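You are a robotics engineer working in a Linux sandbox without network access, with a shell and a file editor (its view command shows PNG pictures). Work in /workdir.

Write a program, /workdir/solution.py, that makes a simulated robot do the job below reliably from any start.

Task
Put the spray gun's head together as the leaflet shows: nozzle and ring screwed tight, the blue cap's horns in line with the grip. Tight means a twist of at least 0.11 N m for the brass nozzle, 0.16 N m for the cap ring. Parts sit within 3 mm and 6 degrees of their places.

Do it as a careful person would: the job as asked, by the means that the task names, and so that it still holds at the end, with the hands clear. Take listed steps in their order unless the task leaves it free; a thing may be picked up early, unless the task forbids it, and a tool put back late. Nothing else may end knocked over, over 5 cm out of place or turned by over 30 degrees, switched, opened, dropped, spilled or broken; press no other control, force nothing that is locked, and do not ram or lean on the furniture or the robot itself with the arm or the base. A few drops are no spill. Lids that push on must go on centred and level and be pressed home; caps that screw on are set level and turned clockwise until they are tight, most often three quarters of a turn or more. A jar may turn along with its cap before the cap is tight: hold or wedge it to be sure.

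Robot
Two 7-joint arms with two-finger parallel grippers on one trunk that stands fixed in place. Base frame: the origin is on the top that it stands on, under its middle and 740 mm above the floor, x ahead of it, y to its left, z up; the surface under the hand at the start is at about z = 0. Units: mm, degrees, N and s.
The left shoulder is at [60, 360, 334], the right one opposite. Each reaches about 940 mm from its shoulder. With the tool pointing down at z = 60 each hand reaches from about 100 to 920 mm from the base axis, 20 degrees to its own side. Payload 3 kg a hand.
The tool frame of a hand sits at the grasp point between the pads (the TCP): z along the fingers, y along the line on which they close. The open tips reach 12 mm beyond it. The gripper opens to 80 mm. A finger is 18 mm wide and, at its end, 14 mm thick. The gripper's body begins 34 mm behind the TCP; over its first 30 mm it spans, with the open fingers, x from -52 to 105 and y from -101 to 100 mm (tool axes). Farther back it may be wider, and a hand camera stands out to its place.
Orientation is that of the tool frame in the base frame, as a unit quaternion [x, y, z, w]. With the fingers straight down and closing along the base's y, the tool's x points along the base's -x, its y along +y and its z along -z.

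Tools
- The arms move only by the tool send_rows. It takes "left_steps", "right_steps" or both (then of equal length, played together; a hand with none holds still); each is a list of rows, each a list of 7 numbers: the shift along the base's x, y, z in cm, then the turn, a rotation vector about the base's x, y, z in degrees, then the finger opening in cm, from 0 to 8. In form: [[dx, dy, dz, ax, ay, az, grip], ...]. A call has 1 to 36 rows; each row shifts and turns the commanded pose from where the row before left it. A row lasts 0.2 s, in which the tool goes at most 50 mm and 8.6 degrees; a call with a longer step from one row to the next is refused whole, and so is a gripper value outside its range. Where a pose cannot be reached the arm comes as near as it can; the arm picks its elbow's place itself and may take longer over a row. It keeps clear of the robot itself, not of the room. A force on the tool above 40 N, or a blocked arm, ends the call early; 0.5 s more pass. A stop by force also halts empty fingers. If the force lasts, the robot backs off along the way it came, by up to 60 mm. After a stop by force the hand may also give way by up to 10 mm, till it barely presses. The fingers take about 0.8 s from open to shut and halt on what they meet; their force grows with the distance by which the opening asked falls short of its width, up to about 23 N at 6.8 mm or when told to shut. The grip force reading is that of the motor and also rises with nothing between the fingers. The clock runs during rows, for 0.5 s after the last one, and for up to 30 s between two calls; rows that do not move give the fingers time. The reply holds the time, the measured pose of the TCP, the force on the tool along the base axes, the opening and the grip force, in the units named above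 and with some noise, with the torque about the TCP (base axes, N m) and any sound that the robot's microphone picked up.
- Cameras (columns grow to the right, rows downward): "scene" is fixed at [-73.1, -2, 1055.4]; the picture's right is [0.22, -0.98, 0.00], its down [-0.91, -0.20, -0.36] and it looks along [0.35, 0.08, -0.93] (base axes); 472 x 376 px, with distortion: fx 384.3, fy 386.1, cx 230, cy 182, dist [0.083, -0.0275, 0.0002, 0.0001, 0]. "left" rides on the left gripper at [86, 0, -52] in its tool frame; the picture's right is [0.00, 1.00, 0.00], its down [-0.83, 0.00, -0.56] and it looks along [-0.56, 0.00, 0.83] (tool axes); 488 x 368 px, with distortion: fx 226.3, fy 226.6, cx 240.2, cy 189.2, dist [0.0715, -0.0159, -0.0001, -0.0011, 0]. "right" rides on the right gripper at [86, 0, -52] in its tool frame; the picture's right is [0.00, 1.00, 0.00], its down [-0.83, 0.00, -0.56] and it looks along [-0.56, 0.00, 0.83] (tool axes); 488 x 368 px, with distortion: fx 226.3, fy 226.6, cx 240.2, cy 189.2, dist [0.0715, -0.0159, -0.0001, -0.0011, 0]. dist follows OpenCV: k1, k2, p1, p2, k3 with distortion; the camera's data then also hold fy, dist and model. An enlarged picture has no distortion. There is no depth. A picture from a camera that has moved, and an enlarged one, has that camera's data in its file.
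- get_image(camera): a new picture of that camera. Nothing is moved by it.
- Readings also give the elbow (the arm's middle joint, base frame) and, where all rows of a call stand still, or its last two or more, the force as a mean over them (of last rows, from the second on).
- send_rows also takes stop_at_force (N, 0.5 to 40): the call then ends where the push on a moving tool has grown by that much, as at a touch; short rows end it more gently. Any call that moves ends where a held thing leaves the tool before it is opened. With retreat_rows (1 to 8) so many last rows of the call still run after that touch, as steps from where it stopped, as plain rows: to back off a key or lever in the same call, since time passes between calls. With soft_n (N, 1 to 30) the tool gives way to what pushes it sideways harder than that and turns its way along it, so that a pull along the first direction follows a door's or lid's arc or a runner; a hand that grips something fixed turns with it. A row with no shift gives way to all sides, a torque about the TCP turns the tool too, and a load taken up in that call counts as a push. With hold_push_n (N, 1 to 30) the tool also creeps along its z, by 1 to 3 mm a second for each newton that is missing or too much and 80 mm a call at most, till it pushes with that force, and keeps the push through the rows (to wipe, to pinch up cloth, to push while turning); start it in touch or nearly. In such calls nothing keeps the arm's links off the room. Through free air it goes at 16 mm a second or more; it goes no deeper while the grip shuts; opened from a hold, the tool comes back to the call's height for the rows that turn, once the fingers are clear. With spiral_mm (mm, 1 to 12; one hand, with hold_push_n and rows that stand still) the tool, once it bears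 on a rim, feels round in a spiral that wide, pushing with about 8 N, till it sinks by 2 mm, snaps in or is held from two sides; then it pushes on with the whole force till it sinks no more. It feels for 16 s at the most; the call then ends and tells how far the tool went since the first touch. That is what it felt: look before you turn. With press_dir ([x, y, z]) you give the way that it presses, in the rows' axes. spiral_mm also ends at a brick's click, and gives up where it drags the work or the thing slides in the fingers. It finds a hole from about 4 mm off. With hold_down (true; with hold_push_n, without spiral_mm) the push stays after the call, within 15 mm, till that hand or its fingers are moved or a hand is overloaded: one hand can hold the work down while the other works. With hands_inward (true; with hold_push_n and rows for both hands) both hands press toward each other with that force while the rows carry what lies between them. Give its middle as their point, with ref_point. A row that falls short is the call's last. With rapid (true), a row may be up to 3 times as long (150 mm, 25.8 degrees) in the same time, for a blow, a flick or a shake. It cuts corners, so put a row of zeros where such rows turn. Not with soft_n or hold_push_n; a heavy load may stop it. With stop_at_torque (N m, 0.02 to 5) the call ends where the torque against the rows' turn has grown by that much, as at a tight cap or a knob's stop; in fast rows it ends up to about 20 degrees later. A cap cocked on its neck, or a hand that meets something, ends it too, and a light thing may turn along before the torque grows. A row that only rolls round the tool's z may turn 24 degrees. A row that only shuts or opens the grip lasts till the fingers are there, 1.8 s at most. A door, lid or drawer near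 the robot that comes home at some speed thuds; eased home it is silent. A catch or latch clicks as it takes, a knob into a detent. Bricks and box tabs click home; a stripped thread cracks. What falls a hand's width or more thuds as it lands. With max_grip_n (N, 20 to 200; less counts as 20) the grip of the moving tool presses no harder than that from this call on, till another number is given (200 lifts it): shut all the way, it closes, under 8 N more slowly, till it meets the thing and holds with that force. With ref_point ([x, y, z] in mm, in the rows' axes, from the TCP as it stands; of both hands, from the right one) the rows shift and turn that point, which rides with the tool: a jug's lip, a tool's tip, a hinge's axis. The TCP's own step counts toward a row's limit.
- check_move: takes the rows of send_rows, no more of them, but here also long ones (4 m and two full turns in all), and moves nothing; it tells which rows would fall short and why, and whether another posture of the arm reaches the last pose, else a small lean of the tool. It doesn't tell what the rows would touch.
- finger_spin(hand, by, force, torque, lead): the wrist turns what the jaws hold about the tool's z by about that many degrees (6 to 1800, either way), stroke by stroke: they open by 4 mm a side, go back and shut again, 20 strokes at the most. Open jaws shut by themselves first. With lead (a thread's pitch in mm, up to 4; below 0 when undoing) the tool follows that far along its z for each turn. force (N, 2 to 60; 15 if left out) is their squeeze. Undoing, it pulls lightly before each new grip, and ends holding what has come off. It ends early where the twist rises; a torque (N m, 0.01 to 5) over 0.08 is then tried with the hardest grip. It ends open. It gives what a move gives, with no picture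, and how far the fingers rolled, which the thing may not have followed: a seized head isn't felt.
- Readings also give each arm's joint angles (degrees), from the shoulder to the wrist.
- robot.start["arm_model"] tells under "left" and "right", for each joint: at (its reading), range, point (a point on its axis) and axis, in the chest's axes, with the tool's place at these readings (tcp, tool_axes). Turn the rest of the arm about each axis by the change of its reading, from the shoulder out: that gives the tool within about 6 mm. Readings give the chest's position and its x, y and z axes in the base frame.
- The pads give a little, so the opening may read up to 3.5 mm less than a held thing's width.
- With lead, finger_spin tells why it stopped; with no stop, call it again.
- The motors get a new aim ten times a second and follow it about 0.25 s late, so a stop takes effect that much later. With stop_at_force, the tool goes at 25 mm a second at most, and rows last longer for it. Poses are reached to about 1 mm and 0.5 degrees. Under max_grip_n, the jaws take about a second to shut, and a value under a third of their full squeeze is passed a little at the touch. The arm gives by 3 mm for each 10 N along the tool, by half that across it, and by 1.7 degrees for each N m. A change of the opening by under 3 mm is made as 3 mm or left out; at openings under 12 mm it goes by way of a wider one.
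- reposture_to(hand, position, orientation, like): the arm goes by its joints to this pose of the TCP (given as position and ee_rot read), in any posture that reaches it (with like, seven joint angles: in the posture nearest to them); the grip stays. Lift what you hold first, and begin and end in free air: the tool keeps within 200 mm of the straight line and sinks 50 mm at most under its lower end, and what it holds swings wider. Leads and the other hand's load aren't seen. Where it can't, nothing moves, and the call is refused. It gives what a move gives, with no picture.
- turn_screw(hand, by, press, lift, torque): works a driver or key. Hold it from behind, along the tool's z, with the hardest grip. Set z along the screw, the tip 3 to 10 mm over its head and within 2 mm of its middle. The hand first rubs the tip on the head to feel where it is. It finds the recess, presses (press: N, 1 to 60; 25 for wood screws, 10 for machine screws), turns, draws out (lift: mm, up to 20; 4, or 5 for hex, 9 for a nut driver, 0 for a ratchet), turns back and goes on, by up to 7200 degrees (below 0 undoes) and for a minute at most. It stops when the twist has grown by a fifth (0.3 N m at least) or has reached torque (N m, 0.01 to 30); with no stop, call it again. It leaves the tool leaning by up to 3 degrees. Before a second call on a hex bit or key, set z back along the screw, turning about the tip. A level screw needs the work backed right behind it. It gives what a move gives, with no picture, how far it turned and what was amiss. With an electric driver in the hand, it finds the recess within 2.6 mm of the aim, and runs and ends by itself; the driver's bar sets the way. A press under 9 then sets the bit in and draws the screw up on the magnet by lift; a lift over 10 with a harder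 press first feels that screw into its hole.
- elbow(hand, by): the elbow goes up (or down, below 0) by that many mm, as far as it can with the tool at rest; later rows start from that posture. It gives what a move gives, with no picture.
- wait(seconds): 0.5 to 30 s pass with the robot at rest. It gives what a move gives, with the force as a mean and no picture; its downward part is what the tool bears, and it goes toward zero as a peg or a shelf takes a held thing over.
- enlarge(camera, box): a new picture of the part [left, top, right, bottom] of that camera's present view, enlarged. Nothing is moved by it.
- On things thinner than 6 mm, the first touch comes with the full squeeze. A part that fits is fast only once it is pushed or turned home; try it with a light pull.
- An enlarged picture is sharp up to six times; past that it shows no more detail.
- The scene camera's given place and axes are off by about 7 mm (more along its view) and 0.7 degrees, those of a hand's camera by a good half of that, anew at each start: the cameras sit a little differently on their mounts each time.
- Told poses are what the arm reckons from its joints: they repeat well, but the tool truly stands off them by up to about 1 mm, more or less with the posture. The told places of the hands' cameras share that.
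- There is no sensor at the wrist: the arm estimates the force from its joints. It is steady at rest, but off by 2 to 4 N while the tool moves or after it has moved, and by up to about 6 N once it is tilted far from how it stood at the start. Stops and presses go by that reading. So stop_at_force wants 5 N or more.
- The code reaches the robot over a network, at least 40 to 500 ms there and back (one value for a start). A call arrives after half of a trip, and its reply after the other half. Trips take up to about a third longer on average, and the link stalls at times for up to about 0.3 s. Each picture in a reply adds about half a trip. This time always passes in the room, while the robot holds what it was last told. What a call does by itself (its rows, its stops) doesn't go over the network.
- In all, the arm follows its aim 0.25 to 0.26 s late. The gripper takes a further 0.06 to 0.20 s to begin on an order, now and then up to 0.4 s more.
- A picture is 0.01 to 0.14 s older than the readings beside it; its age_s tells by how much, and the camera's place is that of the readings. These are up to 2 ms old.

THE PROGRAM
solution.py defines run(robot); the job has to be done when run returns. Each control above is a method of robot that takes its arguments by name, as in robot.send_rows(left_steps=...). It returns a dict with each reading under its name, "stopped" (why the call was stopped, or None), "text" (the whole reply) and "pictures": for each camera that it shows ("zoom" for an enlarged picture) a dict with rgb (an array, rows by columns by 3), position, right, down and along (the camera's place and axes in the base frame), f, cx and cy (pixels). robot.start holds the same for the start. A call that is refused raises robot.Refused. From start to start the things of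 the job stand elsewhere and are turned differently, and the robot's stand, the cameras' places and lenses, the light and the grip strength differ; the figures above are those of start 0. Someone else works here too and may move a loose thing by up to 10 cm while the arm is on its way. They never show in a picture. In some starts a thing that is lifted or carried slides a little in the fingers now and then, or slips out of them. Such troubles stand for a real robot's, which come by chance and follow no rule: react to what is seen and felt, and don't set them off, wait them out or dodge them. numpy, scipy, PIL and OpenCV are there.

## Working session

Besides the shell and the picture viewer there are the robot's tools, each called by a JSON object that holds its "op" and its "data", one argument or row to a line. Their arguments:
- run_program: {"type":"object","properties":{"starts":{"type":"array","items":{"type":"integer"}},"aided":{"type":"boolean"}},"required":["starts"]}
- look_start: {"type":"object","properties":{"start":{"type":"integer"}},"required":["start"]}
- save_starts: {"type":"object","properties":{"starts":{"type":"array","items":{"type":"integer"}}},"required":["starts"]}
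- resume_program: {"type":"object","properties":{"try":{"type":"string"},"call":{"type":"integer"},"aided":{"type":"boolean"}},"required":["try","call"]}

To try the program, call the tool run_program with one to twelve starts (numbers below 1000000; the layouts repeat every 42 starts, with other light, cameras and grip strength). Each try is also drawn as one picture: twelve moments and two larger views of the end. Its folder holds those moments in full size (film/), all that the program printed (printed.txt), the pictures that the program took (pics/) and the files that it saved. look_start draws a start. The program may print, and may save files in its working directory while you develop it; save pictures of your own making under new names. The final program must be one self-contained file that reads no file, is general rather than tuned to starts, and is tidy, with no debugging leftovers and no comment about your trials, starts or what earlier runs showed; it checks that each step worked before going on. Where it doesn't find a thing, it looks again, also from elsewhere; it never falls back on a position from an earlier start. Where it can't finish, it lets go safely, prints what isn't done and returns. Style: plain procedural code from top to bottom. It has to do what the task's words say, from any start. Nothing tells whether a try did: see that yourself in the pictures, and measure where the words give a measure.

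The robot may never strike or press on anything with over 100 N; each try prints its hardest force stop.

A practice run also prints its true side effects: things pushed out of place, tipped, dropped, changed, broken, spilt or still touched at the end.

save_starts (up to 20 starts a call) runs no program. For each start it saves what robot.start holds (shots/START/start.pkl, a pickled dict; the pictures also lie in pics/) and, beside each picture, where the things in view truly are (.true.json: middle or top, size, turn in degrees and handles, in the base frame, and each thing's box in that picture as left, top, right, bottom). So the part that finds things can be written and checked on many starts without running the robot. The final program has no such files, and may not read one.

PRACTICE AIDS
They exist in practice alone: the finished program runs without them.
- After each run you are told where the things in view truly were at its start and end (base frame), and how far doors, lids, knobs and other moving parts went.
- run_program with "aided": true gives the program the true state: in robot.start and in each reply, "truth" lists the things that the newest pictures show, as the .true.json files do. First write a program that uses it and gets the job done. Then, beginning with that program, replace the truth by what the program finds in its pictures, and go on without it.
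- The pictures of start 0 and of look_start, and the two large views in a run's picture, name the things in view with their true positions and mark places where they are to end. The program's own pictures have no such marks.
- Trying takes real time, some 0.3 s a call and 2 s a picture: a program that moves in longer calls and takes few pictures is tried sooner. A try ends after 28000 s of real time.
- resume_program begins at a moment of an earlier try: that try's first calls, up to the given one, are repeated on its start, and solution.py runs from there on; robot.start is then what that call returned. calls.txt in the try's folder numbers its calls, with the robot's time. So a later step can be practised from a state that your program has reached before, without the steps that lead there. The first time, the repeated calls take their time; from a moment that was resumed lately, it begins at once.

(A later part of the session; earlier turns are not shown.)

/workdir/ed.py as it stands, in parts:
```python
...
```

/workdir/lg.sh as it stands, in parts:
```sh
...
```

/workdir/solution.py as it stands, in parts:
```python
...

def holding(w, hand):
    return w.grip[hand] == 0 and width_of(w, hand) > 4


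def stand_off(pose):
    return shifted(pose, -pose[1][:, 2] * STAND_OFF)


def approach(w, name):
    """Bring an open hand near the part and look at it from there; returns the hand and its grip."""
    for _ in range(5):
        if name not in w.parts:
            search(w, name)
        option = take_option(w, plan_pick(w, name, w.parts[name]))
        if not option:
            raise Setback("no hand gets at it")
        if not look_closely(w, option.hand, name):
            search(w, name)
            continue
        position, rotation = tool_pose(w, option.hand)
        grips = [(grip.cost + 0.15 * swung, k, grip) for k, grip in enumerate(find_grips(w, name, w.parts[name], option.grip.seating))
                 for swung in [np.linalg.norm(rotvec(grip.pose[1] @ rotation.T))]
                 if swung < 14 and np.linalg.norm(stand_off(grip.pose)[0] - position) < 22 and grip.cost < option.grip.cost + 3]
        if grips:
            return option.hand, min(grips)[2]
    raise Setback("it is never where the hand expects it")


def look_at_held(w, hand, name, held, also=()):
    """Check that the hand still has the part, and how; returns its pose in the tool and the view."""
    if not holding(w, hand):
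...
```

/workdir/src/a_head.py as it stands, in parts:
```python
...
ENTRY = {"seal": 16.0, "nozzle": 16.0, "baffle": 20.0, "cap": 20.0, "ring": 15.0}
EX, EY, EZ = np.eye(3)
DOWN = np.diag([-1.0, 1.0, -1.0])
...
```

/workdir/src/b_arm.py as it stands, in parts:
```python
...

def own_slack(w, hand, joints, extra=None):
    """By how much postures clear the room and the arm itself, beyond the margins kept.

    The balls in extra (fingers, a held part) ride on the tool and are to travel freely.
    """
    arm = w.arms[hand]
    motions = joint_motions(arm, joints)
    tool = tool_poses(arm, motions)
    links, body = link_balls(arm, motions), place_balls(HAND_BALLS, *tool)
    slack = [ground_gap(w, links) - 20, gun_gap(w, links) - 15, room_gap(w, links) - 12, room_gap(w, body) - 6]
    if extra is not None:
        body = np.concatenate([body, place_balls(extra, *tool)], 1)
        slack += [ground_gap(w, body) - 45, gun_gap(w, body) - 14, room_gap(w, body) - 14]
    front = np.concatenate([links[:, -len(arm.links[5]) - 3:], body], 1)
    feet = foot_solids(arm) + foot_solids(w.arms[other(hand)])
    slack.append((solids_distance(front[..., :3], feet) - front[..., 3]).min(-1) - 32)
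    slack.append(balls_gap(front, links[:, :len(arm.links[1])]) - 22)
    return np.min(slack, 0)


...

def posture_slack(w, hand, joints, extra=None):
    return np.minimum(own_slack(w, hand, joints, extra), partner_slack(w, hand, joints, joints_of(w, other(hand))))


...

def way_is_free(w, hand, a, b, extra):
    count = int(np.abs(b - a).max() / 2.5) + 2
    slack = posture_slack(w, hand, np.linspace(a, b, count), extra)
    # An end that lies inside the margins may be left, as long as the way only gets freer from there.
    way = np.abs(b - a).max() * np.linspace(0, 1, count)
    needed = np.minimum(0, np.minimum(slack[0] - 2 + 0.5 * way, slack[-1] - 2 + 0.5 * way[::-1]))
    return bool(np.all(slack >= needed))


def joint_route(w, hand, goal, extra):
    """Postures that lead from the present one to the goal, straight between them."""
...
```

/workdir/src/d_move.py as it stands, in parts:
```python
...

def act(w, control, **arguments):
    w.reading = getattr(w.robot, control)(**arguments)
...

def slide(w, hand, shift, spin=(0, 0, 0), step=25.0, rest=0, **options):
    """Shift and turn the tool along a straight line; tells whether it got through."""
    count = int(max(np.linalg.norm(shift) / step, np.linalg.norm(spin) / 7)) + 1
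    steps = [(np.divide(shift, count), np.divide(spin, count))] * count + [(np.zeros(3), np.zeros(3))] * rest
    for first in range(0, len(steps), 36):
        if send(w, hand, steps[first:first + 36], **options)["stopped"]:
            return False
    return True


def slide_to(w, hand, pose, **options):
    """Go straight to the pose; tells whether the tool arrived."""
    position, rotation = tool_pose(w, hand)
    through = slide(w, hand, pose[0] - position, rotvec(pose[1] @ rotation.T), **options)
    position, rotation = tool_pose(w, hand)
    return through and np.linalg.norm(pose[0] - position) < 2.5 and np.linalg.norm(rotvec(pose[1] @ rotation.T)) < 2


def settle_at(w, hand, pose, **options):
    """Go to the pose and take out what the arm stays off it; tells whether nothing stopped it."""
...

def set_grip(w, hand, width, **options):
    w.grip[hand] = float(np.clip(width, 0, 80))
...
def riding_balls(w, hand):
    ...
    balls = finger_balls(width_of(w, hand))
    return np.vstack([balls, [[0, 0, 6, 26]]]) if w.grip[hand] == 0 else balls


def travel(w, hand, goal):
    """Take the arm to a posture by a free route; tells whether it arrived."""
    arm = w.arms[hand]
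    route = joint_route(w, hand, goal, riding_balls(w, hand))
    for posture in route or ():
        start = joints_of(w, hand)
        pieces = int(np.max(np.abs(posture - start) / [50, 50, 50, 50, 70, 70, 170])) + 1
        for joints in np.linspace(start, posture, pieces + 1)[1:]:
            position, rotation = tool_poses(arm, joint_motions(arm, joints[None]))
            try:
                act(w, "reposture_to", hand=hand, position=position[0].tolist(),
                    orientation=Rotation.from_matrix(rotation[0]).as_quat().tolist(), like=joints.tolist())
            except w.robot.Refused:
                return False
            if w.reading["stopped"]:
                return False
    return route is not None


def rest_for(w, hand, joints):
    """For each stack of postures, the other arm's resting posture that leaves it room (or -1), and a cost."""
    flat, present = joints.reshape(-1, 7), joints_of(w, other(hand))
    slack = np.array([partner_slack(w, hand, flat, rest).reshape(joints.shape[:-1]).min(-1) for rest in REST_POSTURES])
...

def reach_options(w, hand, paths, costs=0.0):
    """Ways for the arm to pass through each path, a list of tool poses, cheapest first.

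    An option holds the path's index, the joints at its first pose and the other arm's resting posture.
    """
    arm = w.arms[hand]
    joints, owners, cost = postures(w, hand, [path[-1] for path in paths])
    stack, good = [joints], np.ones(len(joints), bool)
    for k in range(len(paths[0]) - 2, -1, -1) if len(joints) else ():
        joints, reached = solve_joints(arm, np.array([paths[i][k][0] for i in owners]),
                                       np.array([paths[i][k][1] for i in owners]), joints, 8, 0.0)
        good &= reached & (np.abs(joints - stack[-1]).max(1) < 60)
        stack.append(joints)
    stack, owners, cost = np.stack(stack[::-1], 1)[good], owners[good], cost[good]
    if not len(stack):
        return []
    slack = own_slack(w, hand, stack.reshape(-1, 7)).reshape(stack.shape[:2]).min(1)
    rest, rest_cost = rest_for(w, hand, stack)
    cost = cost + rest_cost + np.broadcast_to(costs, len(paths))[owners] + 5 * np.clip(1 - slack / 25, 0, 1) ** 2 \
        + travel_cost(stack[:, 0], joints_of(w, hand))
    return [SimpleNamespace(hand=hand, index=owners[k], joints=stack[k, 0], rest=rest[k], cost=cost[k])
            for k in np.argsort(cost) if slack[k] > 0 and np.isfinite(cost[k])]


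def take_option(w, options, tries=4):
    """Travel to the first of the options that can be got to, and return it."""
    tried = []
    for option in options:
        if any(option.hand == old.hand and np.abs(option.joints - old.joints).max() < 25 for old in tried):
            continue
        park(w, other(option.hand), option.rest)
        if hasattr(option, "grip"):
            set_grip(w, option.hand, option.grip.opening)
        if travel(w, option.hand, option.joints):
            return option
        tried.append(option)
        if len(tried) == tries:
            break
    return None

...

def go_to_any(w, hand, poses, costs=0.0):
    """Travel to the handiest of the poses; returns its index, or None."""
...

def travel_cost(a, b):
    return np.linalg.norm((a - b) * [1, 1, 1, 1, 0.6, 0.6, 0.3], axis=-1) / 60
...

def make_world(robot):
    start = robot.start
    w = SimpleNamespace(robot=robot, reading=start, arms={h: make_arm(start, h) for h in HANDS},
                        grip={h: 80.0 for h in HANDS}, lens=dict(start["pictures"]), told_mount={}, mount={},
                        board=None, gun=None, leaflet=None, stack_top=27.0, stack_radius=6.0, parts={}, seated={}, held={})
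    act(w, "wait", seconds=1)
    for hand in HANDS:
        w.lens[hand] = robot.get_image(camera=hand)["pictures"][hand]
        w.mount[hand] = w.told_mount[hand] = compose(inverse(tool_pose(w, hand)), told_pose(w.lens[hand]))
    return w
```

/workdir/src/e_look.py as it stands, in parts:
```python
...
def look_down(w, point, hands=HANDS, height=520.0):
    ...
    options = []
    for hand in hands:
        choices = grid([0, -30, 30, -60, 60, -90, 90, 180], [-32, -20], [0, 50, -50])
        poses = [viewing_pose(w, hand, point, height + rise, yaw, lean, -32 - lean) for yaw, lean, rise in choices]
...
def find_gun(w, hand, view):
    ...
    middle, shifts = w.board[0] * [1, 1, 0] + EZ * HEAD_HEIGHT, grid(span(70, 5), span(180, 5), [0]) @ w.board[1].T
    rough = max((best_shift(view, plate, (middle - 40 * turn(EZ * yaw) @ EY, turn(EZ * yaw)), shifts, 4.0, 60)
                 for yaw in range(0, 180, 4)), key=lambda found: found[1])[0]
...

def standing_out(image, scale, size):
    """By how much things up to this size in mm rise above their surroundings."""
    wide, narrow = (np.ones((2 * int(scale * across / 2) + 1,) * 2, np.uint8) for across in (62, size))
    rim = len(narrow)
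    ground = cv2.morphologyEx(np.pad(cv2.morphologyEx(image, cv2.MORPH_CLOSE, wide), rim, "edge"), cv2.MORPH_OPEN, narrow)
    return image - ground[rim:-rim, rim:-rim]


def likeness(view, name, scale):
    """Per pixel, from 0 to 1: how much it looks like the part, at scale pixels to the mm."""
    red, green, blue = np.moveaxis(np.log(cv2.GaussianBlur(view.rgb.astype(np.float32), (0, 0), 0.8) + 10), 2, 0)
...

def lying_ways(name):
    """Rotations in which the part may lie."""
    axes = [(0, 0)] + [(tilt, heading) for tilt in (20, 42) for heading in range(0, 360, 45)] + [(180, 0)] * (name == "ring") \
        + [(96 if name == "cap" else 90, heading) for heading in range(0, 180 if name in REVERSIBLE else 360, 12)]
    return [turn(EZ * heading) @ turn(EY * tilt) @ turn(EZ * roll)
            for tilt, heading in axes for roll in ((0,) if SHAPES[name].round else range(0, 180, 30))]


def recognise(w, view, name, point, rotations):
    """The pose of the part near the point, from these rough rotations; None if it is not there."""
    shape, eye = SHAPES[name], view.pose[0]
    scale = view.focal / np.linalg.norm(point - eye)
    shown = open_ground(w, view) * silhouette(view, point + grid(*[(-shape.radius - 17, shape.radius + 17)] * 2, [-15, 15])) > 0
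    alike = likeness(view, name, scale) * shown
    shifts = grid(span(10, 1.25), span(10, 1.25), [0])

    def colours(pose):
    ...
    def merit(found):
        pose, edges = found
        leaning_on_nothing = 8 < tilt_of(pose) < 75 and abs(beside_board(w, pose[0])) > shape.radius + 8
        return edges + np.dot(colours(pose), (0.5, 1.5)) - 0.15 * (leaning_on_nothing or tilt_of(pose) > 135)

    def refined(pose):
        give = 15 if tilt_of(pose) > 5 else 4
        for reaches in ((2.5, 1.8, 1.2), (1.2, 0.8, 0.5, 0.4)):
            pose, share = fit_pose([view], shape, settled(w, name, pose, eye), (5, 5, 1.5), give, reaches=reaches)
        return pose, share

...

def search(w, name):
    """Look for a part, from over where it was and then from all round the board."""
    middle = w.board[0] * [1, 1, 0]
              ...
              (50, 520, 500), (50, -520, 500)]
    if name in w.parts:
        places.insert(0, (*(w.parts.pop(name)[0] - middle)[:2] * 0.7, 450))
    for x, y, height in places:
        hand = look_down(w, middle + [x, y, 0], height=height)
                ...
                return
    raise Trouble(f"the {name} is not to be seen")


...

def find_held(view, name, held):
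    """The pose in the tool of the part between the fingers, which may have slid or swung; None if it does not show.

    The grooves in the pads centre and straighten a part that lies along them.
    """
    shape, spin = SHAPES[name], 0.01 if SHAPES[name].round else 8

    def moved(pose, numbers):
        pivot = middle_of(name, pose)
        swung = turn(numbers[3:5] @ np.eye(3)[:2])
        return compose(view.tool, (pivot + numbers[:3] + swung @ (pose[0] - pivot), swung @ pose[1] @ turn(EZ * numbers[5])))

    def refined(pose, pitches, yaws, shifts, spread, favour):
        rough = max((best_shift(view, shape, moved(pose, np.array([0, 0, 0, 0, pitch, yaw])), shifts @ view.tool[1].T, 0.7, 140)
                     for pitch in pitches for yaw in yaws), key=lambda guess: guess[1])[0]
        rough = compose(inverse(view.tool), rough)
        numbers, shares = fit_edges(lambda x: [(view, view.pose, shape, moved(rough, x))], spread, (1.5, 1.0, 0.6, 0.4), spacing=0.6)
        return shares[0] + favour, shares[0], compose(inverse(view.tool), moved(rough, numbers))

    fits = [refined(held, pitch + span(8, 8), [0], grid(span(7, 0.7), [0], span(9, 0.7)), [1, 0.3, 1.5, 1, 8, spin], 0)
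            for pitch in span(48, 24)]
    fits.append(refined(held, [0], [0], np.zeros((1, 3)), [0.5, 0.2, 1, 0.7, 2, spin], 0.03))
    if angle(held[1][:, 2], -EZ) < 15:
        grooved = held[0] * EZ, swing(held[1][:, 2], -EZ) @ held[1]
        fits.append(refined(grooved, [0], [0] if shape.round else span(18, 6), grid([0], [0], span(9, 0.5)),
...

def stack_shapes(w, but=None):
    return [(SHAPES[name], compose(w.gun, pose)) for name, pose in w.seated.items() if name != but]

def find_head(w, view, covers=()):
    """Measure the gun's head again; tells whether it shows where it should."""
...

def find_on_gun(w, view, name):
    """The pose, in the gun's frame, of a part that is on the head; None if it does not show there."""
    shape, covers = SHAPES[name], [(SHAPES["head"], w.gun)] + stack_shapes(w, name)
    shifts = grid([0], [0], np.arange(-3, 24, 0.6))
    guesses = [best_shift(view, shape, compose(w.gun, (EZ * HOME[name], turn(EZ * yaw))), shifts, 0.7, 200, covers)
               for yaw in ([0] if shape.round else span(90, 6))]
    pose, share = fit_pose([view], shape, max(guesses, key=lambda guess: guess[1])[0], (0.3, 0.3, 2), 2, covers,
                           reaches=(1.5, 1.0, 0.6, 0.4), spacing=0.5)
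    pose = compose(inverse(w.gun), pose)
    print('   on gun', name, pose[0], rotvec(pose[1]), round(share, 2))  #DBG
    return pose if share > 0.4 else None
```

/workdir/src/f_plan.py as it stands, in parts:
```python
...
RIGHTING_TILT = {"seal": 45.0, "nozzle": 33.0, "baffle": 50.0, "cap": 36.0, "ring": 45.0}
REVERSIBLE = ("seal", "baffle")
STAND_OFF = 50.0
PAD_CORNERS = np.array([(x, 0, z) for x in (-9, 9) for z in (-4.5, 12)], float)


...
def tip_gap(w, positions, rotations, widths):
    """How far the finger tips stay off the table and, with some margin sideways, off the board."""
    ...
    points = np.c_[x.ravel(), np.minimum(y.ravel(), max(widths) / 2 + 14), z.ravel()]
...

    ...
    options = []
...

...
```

View /workdir/pics/s1.png

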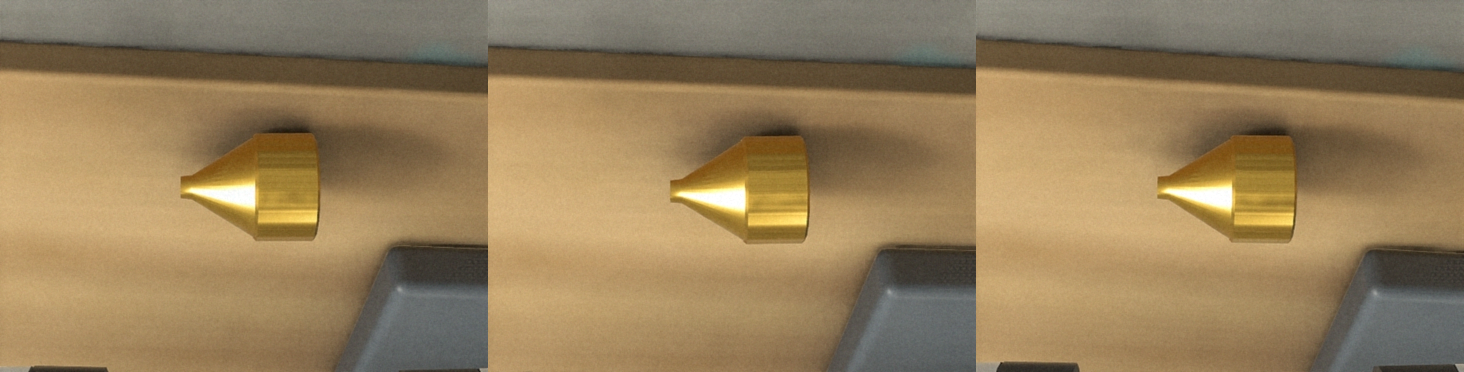

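```bash
cd /workdir && W=250 ./lg.sh 023_start1 "SNAP 88" "SNAP 123" | grep -v "repost\|TRUTH\|board" | cut -c1-210; cat > v11.py <<'E'
from lib import *
st,log=loadlog('023_start1')
ims=[]
for l in log:
    if 88<l['n']<123 and l['by']=='look_at_held': v=logview(l); ims.append(draw(v,[(SHAPES['nozzle'],compose(v.tool,l['held'][l['camera']]))],1))
sheet(ims[:4],'pics/s1.png',4)
E
python3 v11.py
```

```text
SNAP 88 164.8
 [89] 170.2 l p[153.9, -84.6, 65.6] F[-1.6, 0.0, -1.2] Tz[ -0.25] w33.7/0.0 
 recognise nozzle [154.6 -86. 9.8] 76 [60. 93. 98.]
GRIP nozzle left False [154.7 -88.4 15.7] [ 0. -0.2 -1. ] [ 1. 0. -0.] [-7.9 0. 10. ] 2.4
 [92] 177.0 l p[155.1, -80.9, 65.2] F[-0.7, -1.6, -1.1] Tz[ -0.01] w33.7/0.2 
 [93] 179.8 l {saf: 12} p[153.9, -88.5, 15.6] F[-0.7, -1.0, -0.3] Tz[ -0.08] w33.7/0.1 
 [94] 181.1 l p[153.8, -88.6, 15.5] F[-1.3, -1.1, -0.1] Tz[ -0.08] w18.9/25.0 
 [95] 182.8 l p[153.4, -88.3, 65.6] F[-2.4, 0.4, -1.9] Tz[ -0.32] w18.9/24.8 
 held nozzle [-7.9 0. 10. ] | [-4.7 0.2 6.9] ax[49.4 -0. ] y-180 0.82 | [-7.7 -0.1 11. ] ax[52.4 0. ] y-179 0.18
 held nozzle [-4.7 0.2 6.9] | [-5. 0.1 8.9] ax[43. 0.] y-180 0.82 | [-4.5 0.2 6.9] ax[49.1 -0.1] y-180 0.80
 [103] 199.9 l {saf: 7} p[278.5, -216.6, 30.9] F[-2.9, 0.4, 1.3] Tz[ -0.08] w18.7/25.3 stopped in row 7 (left hand): the force on the tool changed by as much as was asked; the commanded pose now lies on the row
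DOWN nozzle [ 278.7 -215.6 22.7] 18.62262899293105
 [104] 201.1 l p[278.5, -216.5, 30.8] F[-2.7, 0.2, 0.3] Tz[ -0.08] w33.9/0.1 
 [105] 202.5 wait l {seconds: 0.5} p[278.5, -216.6, 30.9] F[-2.6, 0.1, 0.3] Tz[ -0.06] w33.9/0.0 
 [106] 204.1 l p[278.3, -216.7, 80.5] F[-0.4, -0.2, 1.1] Tz[ -0.01] w33.9/0.1 
 recognise nozzle [ 279.5 -203.4 15.3] 87 [66. 84. 94.]
SNAP 107 204.1
 [108] 209.8 l p[278.3, -216.6, 80.3] F[-0.4, 0.1, 1.2] Tz[ -0.02] w33.9/0.1 
 recognise nozzle [ 279.4 -202.4 18. ] 90 [ 71. 86. 100.]
GRIP nozzle left False [ 279.4 -200.3 25.8] [ 0. 0.6 -0.8] [ 1. -0. 0.] [ 2.5 0. 12.4] 5.0
 [111] 216.3 l p[279.1, -232.2, 64.3] F[-1.0, -0.4, 0.7] Tz[ -0.16] w33.9/0.0 
 [112] 219.2 l {saf: 12} p[279.5, -200.1, 26.6] F[-0.8, 0.3, 0.9] Tz[ -0.15] w33.9/0.0 
 [113] 220.5 l p[279.3, -200.2, 26.4] F[-1.0, 0.9, 0.3] Tz[ -0.14] w18.7/24.5 
 [114] 222.1 l p[279.1, -199.6, 75.7] F[-0.9, 0.9, 0.2] Tz[ -0.15] w18.7/25.0 
 held nozzle [ 2.5 0. 12.4] | [ 3.3 0. 13.1] ax[-43.3 -0.1] y0 0.74 | [ 3.1 0. 13.2] ax[-43.5 -0.1] y0 0.74
 held nozzle [ 3.1 0. 13.2] | [ 1.8 0. 14. ] ax[-42.4 -0.5] y1 0.77 | [ 2.6 -0. 13.5] ax[-42.4 -0.2] y0 0.80
 [119] 234.8 l {saf: 7} p[278.7, -218.7, 25.9] F[-0.9, -0.3, 1.1] Tz[ 0.2] w18.7/25.3 
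DOWN nozzle [ 278.7 -214.5 12.8] 19.289384331358022
 [120] 236.2 l p[278.9, -218.6, 26.0] F[-0.8, -0.4, 1.2] Tz[ 0.19] w33.7/0.1 
 [121] 237.6 wait l {seconds: 0.5} p[278.9, -218.6, 26.0] F[-0.8, -0.3, 1.3] Tz[ 0.21] w33.7/0.1 
 [122] 239.2 l p[278.7, -218.9, 76.3] F[-1.2, -0.2, 0.2] Tz[ -0.26] w33.7/0.1 
 recognise nozzle [ 277.5 -216.7 21.3] 2 [ 82. 85. 100.]
SNAP 123 239.2
```

View /workdir/pics/s1.png

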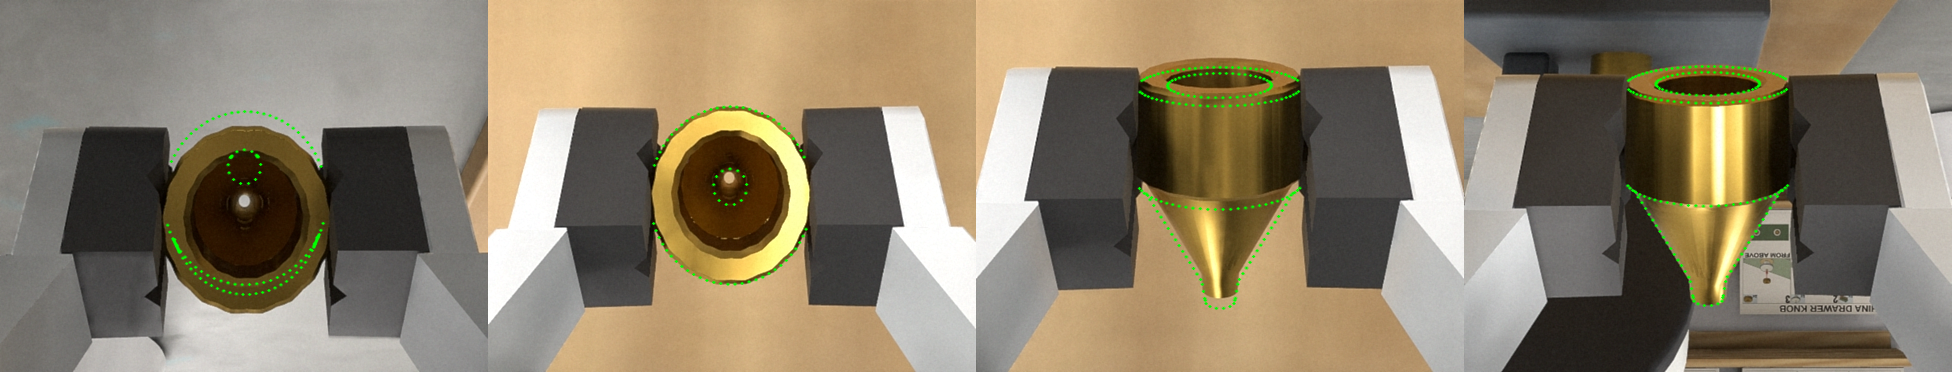

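```bash
cd /workdir && cp -r src src_old1 && python3 - <<'E'
from ed import *
# ---- arm
redef('b_arm.py','own_slack','''
def own_slack(w, hand, joints, extra=None):
    """By how much postures clear the room, and by how much the robot's feet and shoulder, beyond the margins kept.

    The balls in extra (fingers, a held part) ride on the tool and are to travel freely.
    """
    arm = w.arms[hand]
    motions = joint_motions(arm, joints)
    tool = tool_poses(arm, motions)
    links, body = link_balls(arm, motions), place_balls(HAND_BALLS, *tool)
    room = [ground_gap(w, links) - 20, gun_gap(w, links) - 15, room_gap(w, links) - 12, room_gap(w, body) - 6]
    if extra is not None:
        body = np.concatenate([body, place_balls(extra, *tool)], 1)
        room += [ground_gap(w, body) - 45, gun_gap(w, body) - 14, room_gap(w, body) - 14]
    front = np.concatenate([links[:, -len(arm.links[5]) - 3:], body], 1)
    feet = foot_solids(arm) + foot_solids(w.arms[other(hand)])
    return np.min(room, 0), np.minimum((solids_distance(front[..., :3], feet) - front[..., 3]).min(-1) - 35,
                                       balls_gap(front, links[:, :len(arm.links[1])]) - 25)
''')
redef('b_arm.py','posture_slack','''
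def posture_slack(w, hand, joints, extra, ease):
    """The least slack of each posture; the margins toward the robot itself are eased by this much."""
    room, own = own_slack(w, hand, joints, extra)
    return np.minimum(room, np.minimum(own, partner_slack(w, hand, joints, joints_of(w, other(hand)))) + ease)
''')
sub('b_arm.py','def way_is_free(w, hand, a, b, extra):','def way_is_free(w, hand, a, b, extra, ease):')
sub('b_arm.py','np.linspace(a, b, count), extra)','np.linspace(a, b, count), extra, ease)')
sub('b_arm.py','np.minimum(slack[0] - 2 + 0.5 * way, slack[-1] - 2 + 0.5 * way[::-1]))','np.minimum(slack[0] - 2 + 0.3 * way, slack[-1] - 2 + 0.3 * way[::-1]))')
redef('b_arm.py','joint_route','''
def joint_route(w, hand, goal, extra, ease):
    """Postures that lead from the present one to the goal, straight between them; None if there are none."""
    arm, start = w.arms[hand], joints_of(w, hand)
    if way_is_free(w, hand, start, goal, extra, ease):
        return [goal]
    nodes, line = [start, goal], np.linspace(start, goal, 5)
    position, rotation = tool_poses(arm, joint_motions(arm, line))
    for height in (0.0, 180.0, 260.0, 340.0, 420.0):
        raised = np.c_[position[:, :2], np.maximum(position[:, 2] + 50, height)]
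        joints, reached = solve_joints(arm, raised, rotation, line, 15)
        nodes += list(joints[reached])
    for end in (start, goal):
        nodes += [np.r_[end[0] + 0.7 * end[2], -20, 0, 115, 0, 85, end[6]]]
    spread = np.random.default_rng(0).normal(size=(80, 7)) * [25, 15, 20, 15, 20, 20, 20]
    scattered = np.vstack([np.linspace(nodes[-2], nodes[-1], 40), np.linspace(start, goal, 40)]) + spread
    nodes = np.vstack([nodes, np.clip(scattered, *(arm.range.T + [[8], [-8]]))])
    nodes = nodes[np.r_[True, True, posture_slack(w, hand, nodes[2:], extra, ease) > 0]]
    high = np.maximum(tool_poses(arm, joint_motions(arm, nodes))[0][:, 2] - 250, 0) * (0.15 if hand in w.held else 0)
    length = np.linalg.norm((nodes[:, None] - nodes) * [1, 1, 1, 1, 0.5, 0.5, 0.2], axis=2) + 15 + high + high[:, None]
    checked = set()
    for _ in range(200):
        total, before = dijkstra(np.where(np.isfinite(length), length, 0), indices=1, return_predecessors=True)
        if not np.isfinite(total[0]):
            break
        route = [0]
        while route[-1] != 1:
            route.append(before[route[-1]])
        for leg in zip(route, route[1:]):
            if leg not in checked and not way_is_free(w, hand, nodes[leg[0]], nodes[leg[1]], extra, ease):
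                length[leg] = length[leg[::-1]] = np.inf
                break
            checked.add(leg)
        else:
            return list(nodes[route[1:]])
    return None
''')
# ---- moving
redef('d_move.py','send','''
def holding(w, hand):
    return hand in w.held and width_of(w, hand) > 2


def got_through(w, hand):
    """Whether the last move ran to its end. One that ended because the part slipped out is a setback."""
    if not w.reading["stopped"]:
        return True
    if hand in w.held:
        act(w, "wait", seconds=0.5)
        if not holding(w, hand):
            raise Setback("it has slipped out of the fingers")
    return False


def send(w, hand, steps, **options):
    """Play (shift, turn) steps with the present grip order; tells whether all were played.

    The arm stops within a millimetre of its aim, and rows add to that aim, so track is kept of it.
    """
    rows = [[*map(float, np.divide(shift, 10)), *map(float, spin), float(w.grip[hand]) / 10] for shift, spin in steps]
    act(w, "send_rows", **{hand + "_steps": rows}, **options)
    position, shift = tool_pose(w, hand)[0], np.sum([shift for shift, _ in steps], 0)
    if w.reading["stopped"]:
        shift = unit(shift) * (unit(shift) @ (position - w.aim[hand]))
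    miss = position - w.aim[hand] - shift
    w.aim[hand] = position - miss * (0 if np.linalg.norm(miss) > 2 or "hold_push_n" in options else 0.9)
    return got_through(w, hand)
''')
redef('d_move.py','slide','''
def slide(w, hand, shift, spin=(0, 0, 0), step=25.0, rest=0, **options):
    """Shift and turn the tool along a straight line; tells whether it got through."""
    count = int(max(np.linalg.norm(shift) / step, np.linalg.norm(spin) / 7)) + 1
    steps = [(np.divide(shift, count), np.divide(spin, count))] * count + [STILL] * rest
    return all(send(w, hand, steps[first:first + 36], **options) for first in range(0, len(steps), 36))
''')
redef('d_move.py','slide_to','''
def slide_to(w, hand, pose, **options):
    """Go straight to the pose; tells whether the tool arrived."""
    through = slide(w, hand, pose[0] - w.aim[hand], rotvec(pose[1] @ tool_pose(w, hand)[1].T), **options)
    position, rotation = tool_pose(w, hand)
    return through and np.linalg.norm(pose[0] - position) < 2.5 and np.linalg.norm(rotvec(pose[1] @ rotation.T)) < 2
''')
s=open('src/d_move.py').read(); a=s.index('def settle_at'); b=s.index('def set_grip'); open('src/d_move.py','w').write(s[:a]+s[b:])
sub('d_move.py','def act(','STILL = np.zeros(3), np.zeros(3)\n\n\ndef act(')
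redef('d_move.py','set_grip','''
def set_grip(w, hand, width):
    w.grip[hand] = float(np.clip(width, 0, 80))
    if width > 0:
        w.held.pop(hand, None)
    send(w, hand, [STILL])
    return width_of(w, hand)
''')
sub('d_move.py','if w.grip[hand] == 0 else balls','if hand in w.held else balls')
redef('d_move.py','travel','''
def travel(w, hand, goal):
    """Take the arm to a posture by a free route; tells whether it arrived."""
    arm, extra = w.arms[hand], riding_balls(w, hand)
    route = joint_route(w, hand, goal, extra, 0) or joint_route(w, hand, goal, extra, 25)
    for posture in route or ():
        start = joints_of(w, hand)
        pieces = int(np.max(np.abs(posture - start) / [50, 50, 50, 50, 70, 70, 170])) + 1
        for joints in np.linspace(start, posture, pieces + 1)[1:]:
            position, rotation = tool_poses(arm, joint_motions(arm, joints[None]))
            try:
                act(w, "reposture_to", hand=hand, position=position[0].tolist(),
                    orientation=Rotation.from_matrix(rotation[0]).as_quat().tolist(), like=joints.tolist())
            except w.robot.Refused:
                return False
            reached = tool_pose(w, hand)[0]
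            w.aim[hand] = position[0] if np.linalg.norm(position[0] - reached) < 1.5 else reached
            if not got_through(w, hand):
                return False
    if route is None: print('NO ROUTE', hand, joints_of(w, hand), goal)  #DBG
    return route is not None
''')
redef('d_move.py','rest_for','''
def crowding(slack):
    """What it costs to come near the robot itself, which the arm refuses to do from some point on."""
    return np.where(slack > -18, 4 * np.maximum(1 - slack / 20, 0) ** 2, np.inf)


def rest_for(w, hand, joints):
    """For each stack of postures, the other arm's resting posture that leaves it most room, and a cost."""
    flat, present = joints.reshape(-1, 7), joints_of(w, other(hand))
    slack = np.array([partner_slack(w, hand, flat, rest).reshape(joints.shape[:-1]).min(-1) for rest in REST_POSTURES])
    cost = np.array([0, 0.3, 0.6])[:, None] + crowding(slack) + (np.abs(REST_POSTURES - present).max(1) > 12)[:, None]
    return cost.argmin(0), cost.min(0)
''')
redef('d_move.py','park','''
def rise(w, hand, height):
    """Lift the hand straight up, as far as that touches nothing."""
    position, rotation = tool_pose(w, hand)
    rises = np.linspace(0, height, 11)
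    balls = place_balls(np.vstack([HAND_BALLS, riding_balls(w, hand)]), position + np.outer(rises, EZ), rotation)
    gap = np.minimum(gun_gap(w, balls), room_gap(w, balls))
    free = np.cumprod(gap > min(gap[0] - 1, 4)) > 0
    slide(w, hand, EZ * rises[free][-1], rest=1, stop_at_force=20)


def park(w, hand, rest=0):
    """Take the arm to a resting posture, the given one if it can; tells whether it got to one."""
    for goal in REST_POSTURES[[rest, rest, rest - 1, rest - 2]]:
        if np.abs(joints_of(w, hand) - goal).max() < 12 or travel(w, hand, goal):
            return True
        rise(w, hand, 50)
    return False
''')
redef('d_move.py','reach_options','''
def reach_options(w, hand, paths, costs=0.0):
    """Ways for the arm to pass through each path, a list of tool poses, cheapest first.

    An option holds the path's index and last pose, the joints at its first pose and the other arm's resting posture.
    """
    arm = w.arms[hand]
    joints, owners, cost = postures(w, hand, [path[-1] for path in paths])
    stack, good = [joints], np.ones(len(joints), bool)
    for k in range(len(paths[0]) - 2, -1, -1) if len(joints) else ():
        joints, reached = solve_joints(arm, np.array([paths[i][k][0] for i in owners]),
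                                       np.array([paths[i][k][1] for i in owners]), joints, 8, 0.0)
        good &= reached & (np.abs(joints - stack[-1]).max(1) < 60)
        stack.append(joints)
    stack, owners, cost = np.stack(stack[::-1], 1)[good], owners[good], cost[good]
    if not len(stack):
        return []
    room, own = (slack.reshape(stack.shape[:2]).min(1) for slack in own_slack(w, hand, stack.reshape(-1, 7)))
    rest, rest_cost = rest_for(w, hand, stack)
    costs = costs + np.array([failure_cost(w, hand, path[-1]) for path in paths])
    cost = cost + rest_cost + costs[owners] + crowding(own) + np.where(room > 0, 2 * np.clip(1 - room / 20, 0, 1), np.inf) \\
        + travel_cost(stack[:, 0], joints_of(w, hand))
    return [SimpleNamespace(hand=hand, index=owners[k], pose=paths[owners[k]][-1], joints=stack[k, 0], rest=rest[k], cost=cost[k])
            for k in np.argsort(cost) if np.isfinite(cost[k])]


def failure_cost(w, hand, pose):
    """Poses like those that did not work out before are tried last."""
    return 10 * sum(old_hand == hand and np.linalg.norm(old[0] - pose[0]) < 25 and np.linalg.norm(rotvec(old[1] @ pose[1].T)) < 28
                    for old_hand, old in w.failures)
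''')
sub('d_move.py','''        park(w, other(option.hand), option.rest)
        if hasattr(option, "grip"):
            set_grip(w, option.hand, option.grip.opening)
''','''        park(w, other(option.hand), option.rest)
        if hasattr(option, "grip") and abs(w.grip[option.hand] - option.grip.opening) > 3:
            set_grip(w, option.hand, option.grip.opening)
''')
sub('d_move.py','''        tried.append(option)
''','''        tried.append(option)
        w.failures.append((option.hand, option.pose))
        rise(w, option.hand, 30)
''')
s=open('src/d_move.py').read(); a=s.index('def go_to_any'); b=s.index('def travel_cost'); open('src/d_move.py','w').write(s[:a]+s[b:])
redef('d_move.py','make_world','''
def make_world(robot):
    """What is known of the robot and the room.

    parts holds the poses of the loose parts in the base frame, seated those of the parts on
    the head in the gun's frame, and held, by hand, the pose of a carried part in the tool.
    """
    start = robot.start
    w = SimpleNamespace(robot=robot, reading=start, arms={hand: make_arm(start, hand) for hand in HANDS},
                        grip={hand: 80.0 for hand in HANDS}, aim={}, lens=dict(start["pictures"]), told_mount={}, mount={},
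                        board=None, gun=None, leaflet=None, stack_top=27.0, stack_radius=6.0,
                        parts={}, seated={}, held={}, last_seen={}, failures=[], fitters={})
    act(w, "wait", seconds=1)
    for hand in HANDS:
        w.aim[hand] = tool_pose(w, hand)[0]
        w.lens[hand] = robot.get_image(camera=hand)["pictures"][hand]
        w.mount[hand] = w.told_mount[hand] = compose(inverse(tool_pose(w, hand)), told_pose(w.lens[hand]))
    return w
''')
# ---- fitting
redef('c_fit.py','best_shift','''
def shift_scores(view, shape, pose, shifts, blur, count=90, covers=()):
    """How well the shape's edges show under each shift of the pose, give or take blur mm."""
    points, _, normals = visible_edges(view, shape, pose, blur, covers)
    if len(points) < 10:
        return np.zeros(len(shifts))
    some = np.linspace(0, len(points) - 1, min(count, len(points))).astype(int)
    pixels = project(view, pose[0] + points[some] @ pose[1].T + shifts[:, None])
    return edge_scores(view, pixels, normals[some], blur * view.focal / np.linalg.norm(pose[0] - view.pose[0]))


def best_shift(view, shape, pose, shifts, blur, count=90, covers=()):
    """The pose under that shift with which the shape's edges show best, and its score."""
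    scores = shift_scores(view, shape, pose, shifts, blur, count, covers)
    return shifted(pose, shifts[scores.argmax()]), scores.max()
''')
# ---- looking
redef('e_look.py','standing_out','''
def standing_out(image, scale, size):
    """By how much things up to this size in mm rise above their surroundings."""
    shrink = min(1.5 / scale, 1)
    wide, narrow = (np.ones((2 * int(scale * shrink * across / 2) + 1,) * 2, np.uint8) for across in (62, size))
    rim = max(len(wide), len(narrow))
    small = np.pad(cv2.resize(image, None, fx=shrink, fy=shrink, interpolation=cv2.INTER_AREA), rim, "edge")
    ground = cv2.morphologyEx(cv2.morphologyEx(small, cv2.MORPH_CLOSE, wide), cv2.MORPH_OPEN, narrow)
    return image - cv2.resize(ground[rim:-rim, rim:-rim], image.shape[::-1])
''')
redef('e_look.py','lying_ways','''
def lying_ways(name):
    """Rotations in which the part may lie: on a face, on its side or across the board's edge."""
    axes = [(tilt, heading) for tilt in (20, 42) for heading in range(0, 360, 45)]
    for tilt in RESTING_TILTS[name]:
        axes += [(tilt, heading) for heading in range(0, 1 if tilt % 180 == 0 else 180 if name in REVERSIBLE else 360, 12)]
    return [turn(EZ * heading) @ turn(EY * tilt) @ turn(EZ * roll)
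            for tilt, heading in axes for roll in ((0,) if SHAPES[name].round else range(0, 180, 30))]


def unsupported(w, name, pose):
    """Whether the part could not stay in this pose, since it leans on nothing."""
    tilt = tilt_of(pose)
    resting = np.abs(np.array(RESTING_TILTS[name]) - (min(tilt, 180 - tilt) if name in REVERSIBLE else tilt)).min() < 8
    return not resting and np.ptp(ground_level(w, pose[0] + SHAPES[name].hull @ pose[1].T * 1.15, 0)) == 0
''')
sub('e_look.py','''        leaning_on_nothing = 8 < tilt_of(pose) < 75 and abs(beside_board(w, pose[0])) > shape.radius + 8
        return edges + np.dot(colours(pose), (0.5, 1.5)) - 0.15 * (leaning_on_nothing or tilt_of(pose) > 135)
''','''        return edges + np.dot(colours(pose), (0.5, 1.5)) - 0.15 * (unsupported(w, name, pose) or tilt_of(pose) > 135)
''')
sub('e_look.py','''        for reaches in ((2.5, 1.8, 1.2), (1.2, 0.8, 0.5, 0.4)):
            pose, share = fit_pose([view], shape, settled(w, name, pose, eye), (5, 5, 1.5), give, reaches=reaches)
''','''        for reaches, lift in (((2.5, 1.8, 1.2), 1.5), ((1.2, 0.8, 0.5, 0.4), 1.0 if give > 4 else 0.1)):
            pose, share = fit_pose([view], shape, settled(w, name, pose, eye), (5, 5, lift), give, reaches=reaches)
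''')
sub('e_look.py','''    if name in w.parts:
        places.insert(0, (*(w.parts.pop(name)[0] - middle)[:2] * 0.7, 450))
''','''    forget(w, name)
    if name in w.last_seen:
        places.insert(0, (*(w.last_seen[name] - middle)[:2] * 0.7, 450))
''')
sub('e_look.py','''def search(w, name):
    """Look for a part, from over where it was and then from all round the board."""''','''def forget(w, name):
    if name in w.parts:
        w.last_seen[name] = w.parts.pop(name)[0]


def search(w, name):
    """Look for a part, from over where it was and then from all round the board; tells whether it was found."""''')
sub('e_look.py','''                return
    raise Trouble(f"the {name} is not to be seen")''','''                return True
    return False''')
redef('e_look.py','find_held','''
def find_held(view, name, held):
    """The pose in the tool of the part between the fingers, and whether it has slid or swung; no pose if it does not show."""
    shape, spin = SHAPES[name], 0.01 if SHAPES[name].round else 8

    def moved(pose, numbers):
        pivot = middle_of(name, pose)
        swung = turn(numbers[3:5] @ np.eye(3)[:2])
        return compose(view.tool, (pivot + numbers[:3] + swung @ (pose[0] - pivot), swung @ pose[1] @ turn(EZ * numbers[5])))

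    def refined(pitches, shifts, spread):
        rough = max((best_shift(view, shape, moved(held, np.array([0, 0, 0, 0, pitch, 0])), shifts @ view.tool[1].T, 0.7, 140)
                     for pitch in pitches), key=lambda guess: guess[1])[0]
        rough = compose(inverse(view.tool), rough)
        numbers, shares = fit_edges(lambda x: [(view, view.pose, shape, moved(rough, x))], spread, (1.5, 1.0, 0.6, 0.4), spacing=0.6)
        return shares[0], compose(inverse(view.tool), moved(rough, numbers))

    kept = refined([0], np.zeros((1, 3)), [0.5, 0.3, 0.5, 0.7, 1.5, spin])
    loose = max((refined(pitch + span(8, 8), grid(span(9, 0.7), [0], span(10, 0.7)), [1.5, 0.3, 1.5, 1, 8, spin])
                 for pitch in span(48, 24)), key=lambda fit: fit[0])
    print('   held', name, held[0], *[f"| {p[0]} ax{p[1][:2, 2] * 57.3} y{np.degrees(np.arctan2(p[1][1,0],p[1][1,1])):.0f} {s:.2f}" for s, p in (kept, loose)])  #DBG
    share, pose = loose if loose[0] > kept[0] + 0.04 else kept
    return pose if share > 0.4 else None, share > kept[0]
''')
redef('e_look.py','stack_shapes','''
def head_shapes(w, but=None):
    """The head and the parts that are on it: name, shape and pose."""
    return [("head", SHAPES["head"], w.gun)] + [(name, SHAPES[name], compose(w.gun, pose))
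                                                 for name, pose in w.seated.items() if name != but]
''')
redef('e_look.py','find_head','''
def find_head(w, view, cover=None, but=None):
    """Measure again where the head is, with the parts on it; tells whether it shows where it should."""
    covers = [(shape, pose) for _, shape, pose in head_shapes(w)] + ([cover] if cover else [])
    shown = [entry for entry in head_shapes(w, but) if len(visible_edges(view, *entry[1:], 0.7, covers)[0]) > 45]
    if not shown:
        return False
    shifts = grid(span(4.5, 0.5), span(4.5, 0.5), [0])
    rough = shifts[np.argmax(sum(shift_scores(view, shape, pose, shifts, 0.7, 120, covers) for _, shape, pose in shown))]
    covers = [(shape, shifted(pose, rough)) for _, shape, pose in head_shapes(w)] + ([cover] if cover else [])

    def staging(numbers):
        return [(view, view.pose, shape, shifted(pose, rough + numbers[:3] + play))
                for (_, shape, pose), play in zip(shown, numbers[3:].reshape(-1, 3))]

    spread = [1.5, 1.5, 0.3] + [play for name, _, _ in shown for play in PLAY[name]]
    numbers, shares = fit_edges(staging, spread, (1.2, 0.8, 0.5, 0.4), covers, 0.5)
    print('   head', w.gun[0] + rough + numbers[:3], rough + numbers[:3], numbers[6:], shares * 100)  #DBG
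    if shares.mean() > 0.35:
        w.gun = shifted(w.gun, rough + numbers[:3])
    return shares.mean() > 0.35
''')
redef('e_look.py','find_on_gun','''
def find_on_gun(w, view, name):
    """The pose, in the gun's frame, of a part that is on the head, well or askew; None if it does not show there."""
    shape, covers = SHAPES[name], [(shape, pose) for _, shape, pose in head_shapes(w, name)]
    yaws = [0] if shape.round else range(0, 180, 8)
    shown = silhouette(view, w.gun[0] + grid(*[(-shape.radius - 6, shape.radius + 6)] * 2, [-8, 30 + shape.height]))

    def refined(rotations, shifts, spread, give):
        guesses = [best_shift(view, shape, compose(w.gun, (EZ * HOME[name], rotation)), shifts, 0.7, 200, covers)
                   for rotation in rotations]
        return fit_pose([view], shape, max(guesses, key=lambda guess: guess[1])[0], spread, give, covers,
                        reaches=(1.5, 1.0, 0.6, 0.4), spacing=0.5)

    levels = np.arange(-2, 30, 0.6)
    pose, share = refined([turn(EZ * yaw) for yaw in yaws], grid([0], [0], levels), (0.3, 0.3, 2), 2)
    if share < 0.55 or local(pose[0], w.gun)[2] > SET_ON[name] + 1.5:
        for heading in range(0, 360, 45):
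            tilted = [turn(turn(EZ * heading) @ EX * tilt) @ turn(EZ * yaw) for tilt in (7, 15, 25) for yaw in yaws[::3]]
            askew = refined(tilted, grid(span(4, 1), span(4, 1), levels[::2]), (1, 1, 2), 8)
            if askew[1] > share + 0.05:
                pose, share = askew
    pose = compose(inverse(w.gun), pose)
    print('   on gun', name, pose[0], rotvec(pose[1]), round(share, 2))  #DBG
    return pose if share > 0.45 else None
''')
s=open('src/e_look.py').read(); s=s.replace('''    shown = silhouette(view, w.gun[0] + grid(*[(-shape.radius - 6, shape.radius + 6)] * 2, [-8, 30 + shape.height]))\n''',''); open('src/e_look.py','w').write(s)
sub('a_head.py','EX, EY, EZ =','''# How far each may sit off its place on the head, sideways and in height.
PLAY = {"head": (0.01, 0.01, 0.01), "seal": (0.15, 0.15, 0.2), "nozzle": (0.1, 0.1, 0.3), "baffle": (0.4, 0.4, 0.2),
        "cap": (0.5, 0.5, 0.2), "ring": (0.2, 0.2, 0.4)}
# The tilts of a part's axis at which it lies still on a level surface.
RESTING_TILTS = {"seal": (0, 90), "nozzle": (0, 90, 120), "baffle": (0, 90), "cap": (0, 96), "ring": (0, 90, 180)}
REVERSIBLE = ("seal", "baffle")
EX, EY, EZ =''')
# ---- planning
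sub('f_plan.py','REVERSIBLE = ("seal", "baffle")\n','')
sub('f_plan.py','for z in (-4.5, 12)], float)','for z in (-5.5, TIP)], float)')
sub('f_plan.py','STAND_OFF = 50.0\n','STAND_OFF = 50.0\nTIP = 11.2\n')
sub('f_plan.py','2), [12, 5, -2])','2), [TIP, 5, -2])')
sub('f_plan.py','''for x in ((0,) if abs(pitch) < 12 else np.arange(-7.5, 8, 1.5)) for z''','''for x in np.arange(-7.5, 8, 1.5) for z''')
sub('f_plan.py','np.minimum(line[..., 2] + 4.5, 12 - line[..., 2]))','np.minimum(line[..., 2] + 5.5, TIP - line[..., 2]))')
sub('f_plan.py','''    return origins[keep], rotation, 6 * (1 - np.minimum(cover[keep], 1)) ** 2 + 0.01 * np.abs(middles[keep] - 4 * EZ).sum(1)''',
'''    costs = 6 * (1 - np.minimum(cover, 1)) ** 2 + 0.01 * np.abs(middles[:, 2] - 4) + (0.06 if seating else 0.01) * middles[:, 0] ** 2
    return origins[keep], rotation, costs[keep]''')
sub('f_plan.py','''    """Arm options for the grips, cheapest first; each carries its grip."""''','''    """Arm options for the grips, cheapest first; each carries its grip. hands holds a cost for each hand."""''')
sub('f_plan.py','''        for hand in hands:
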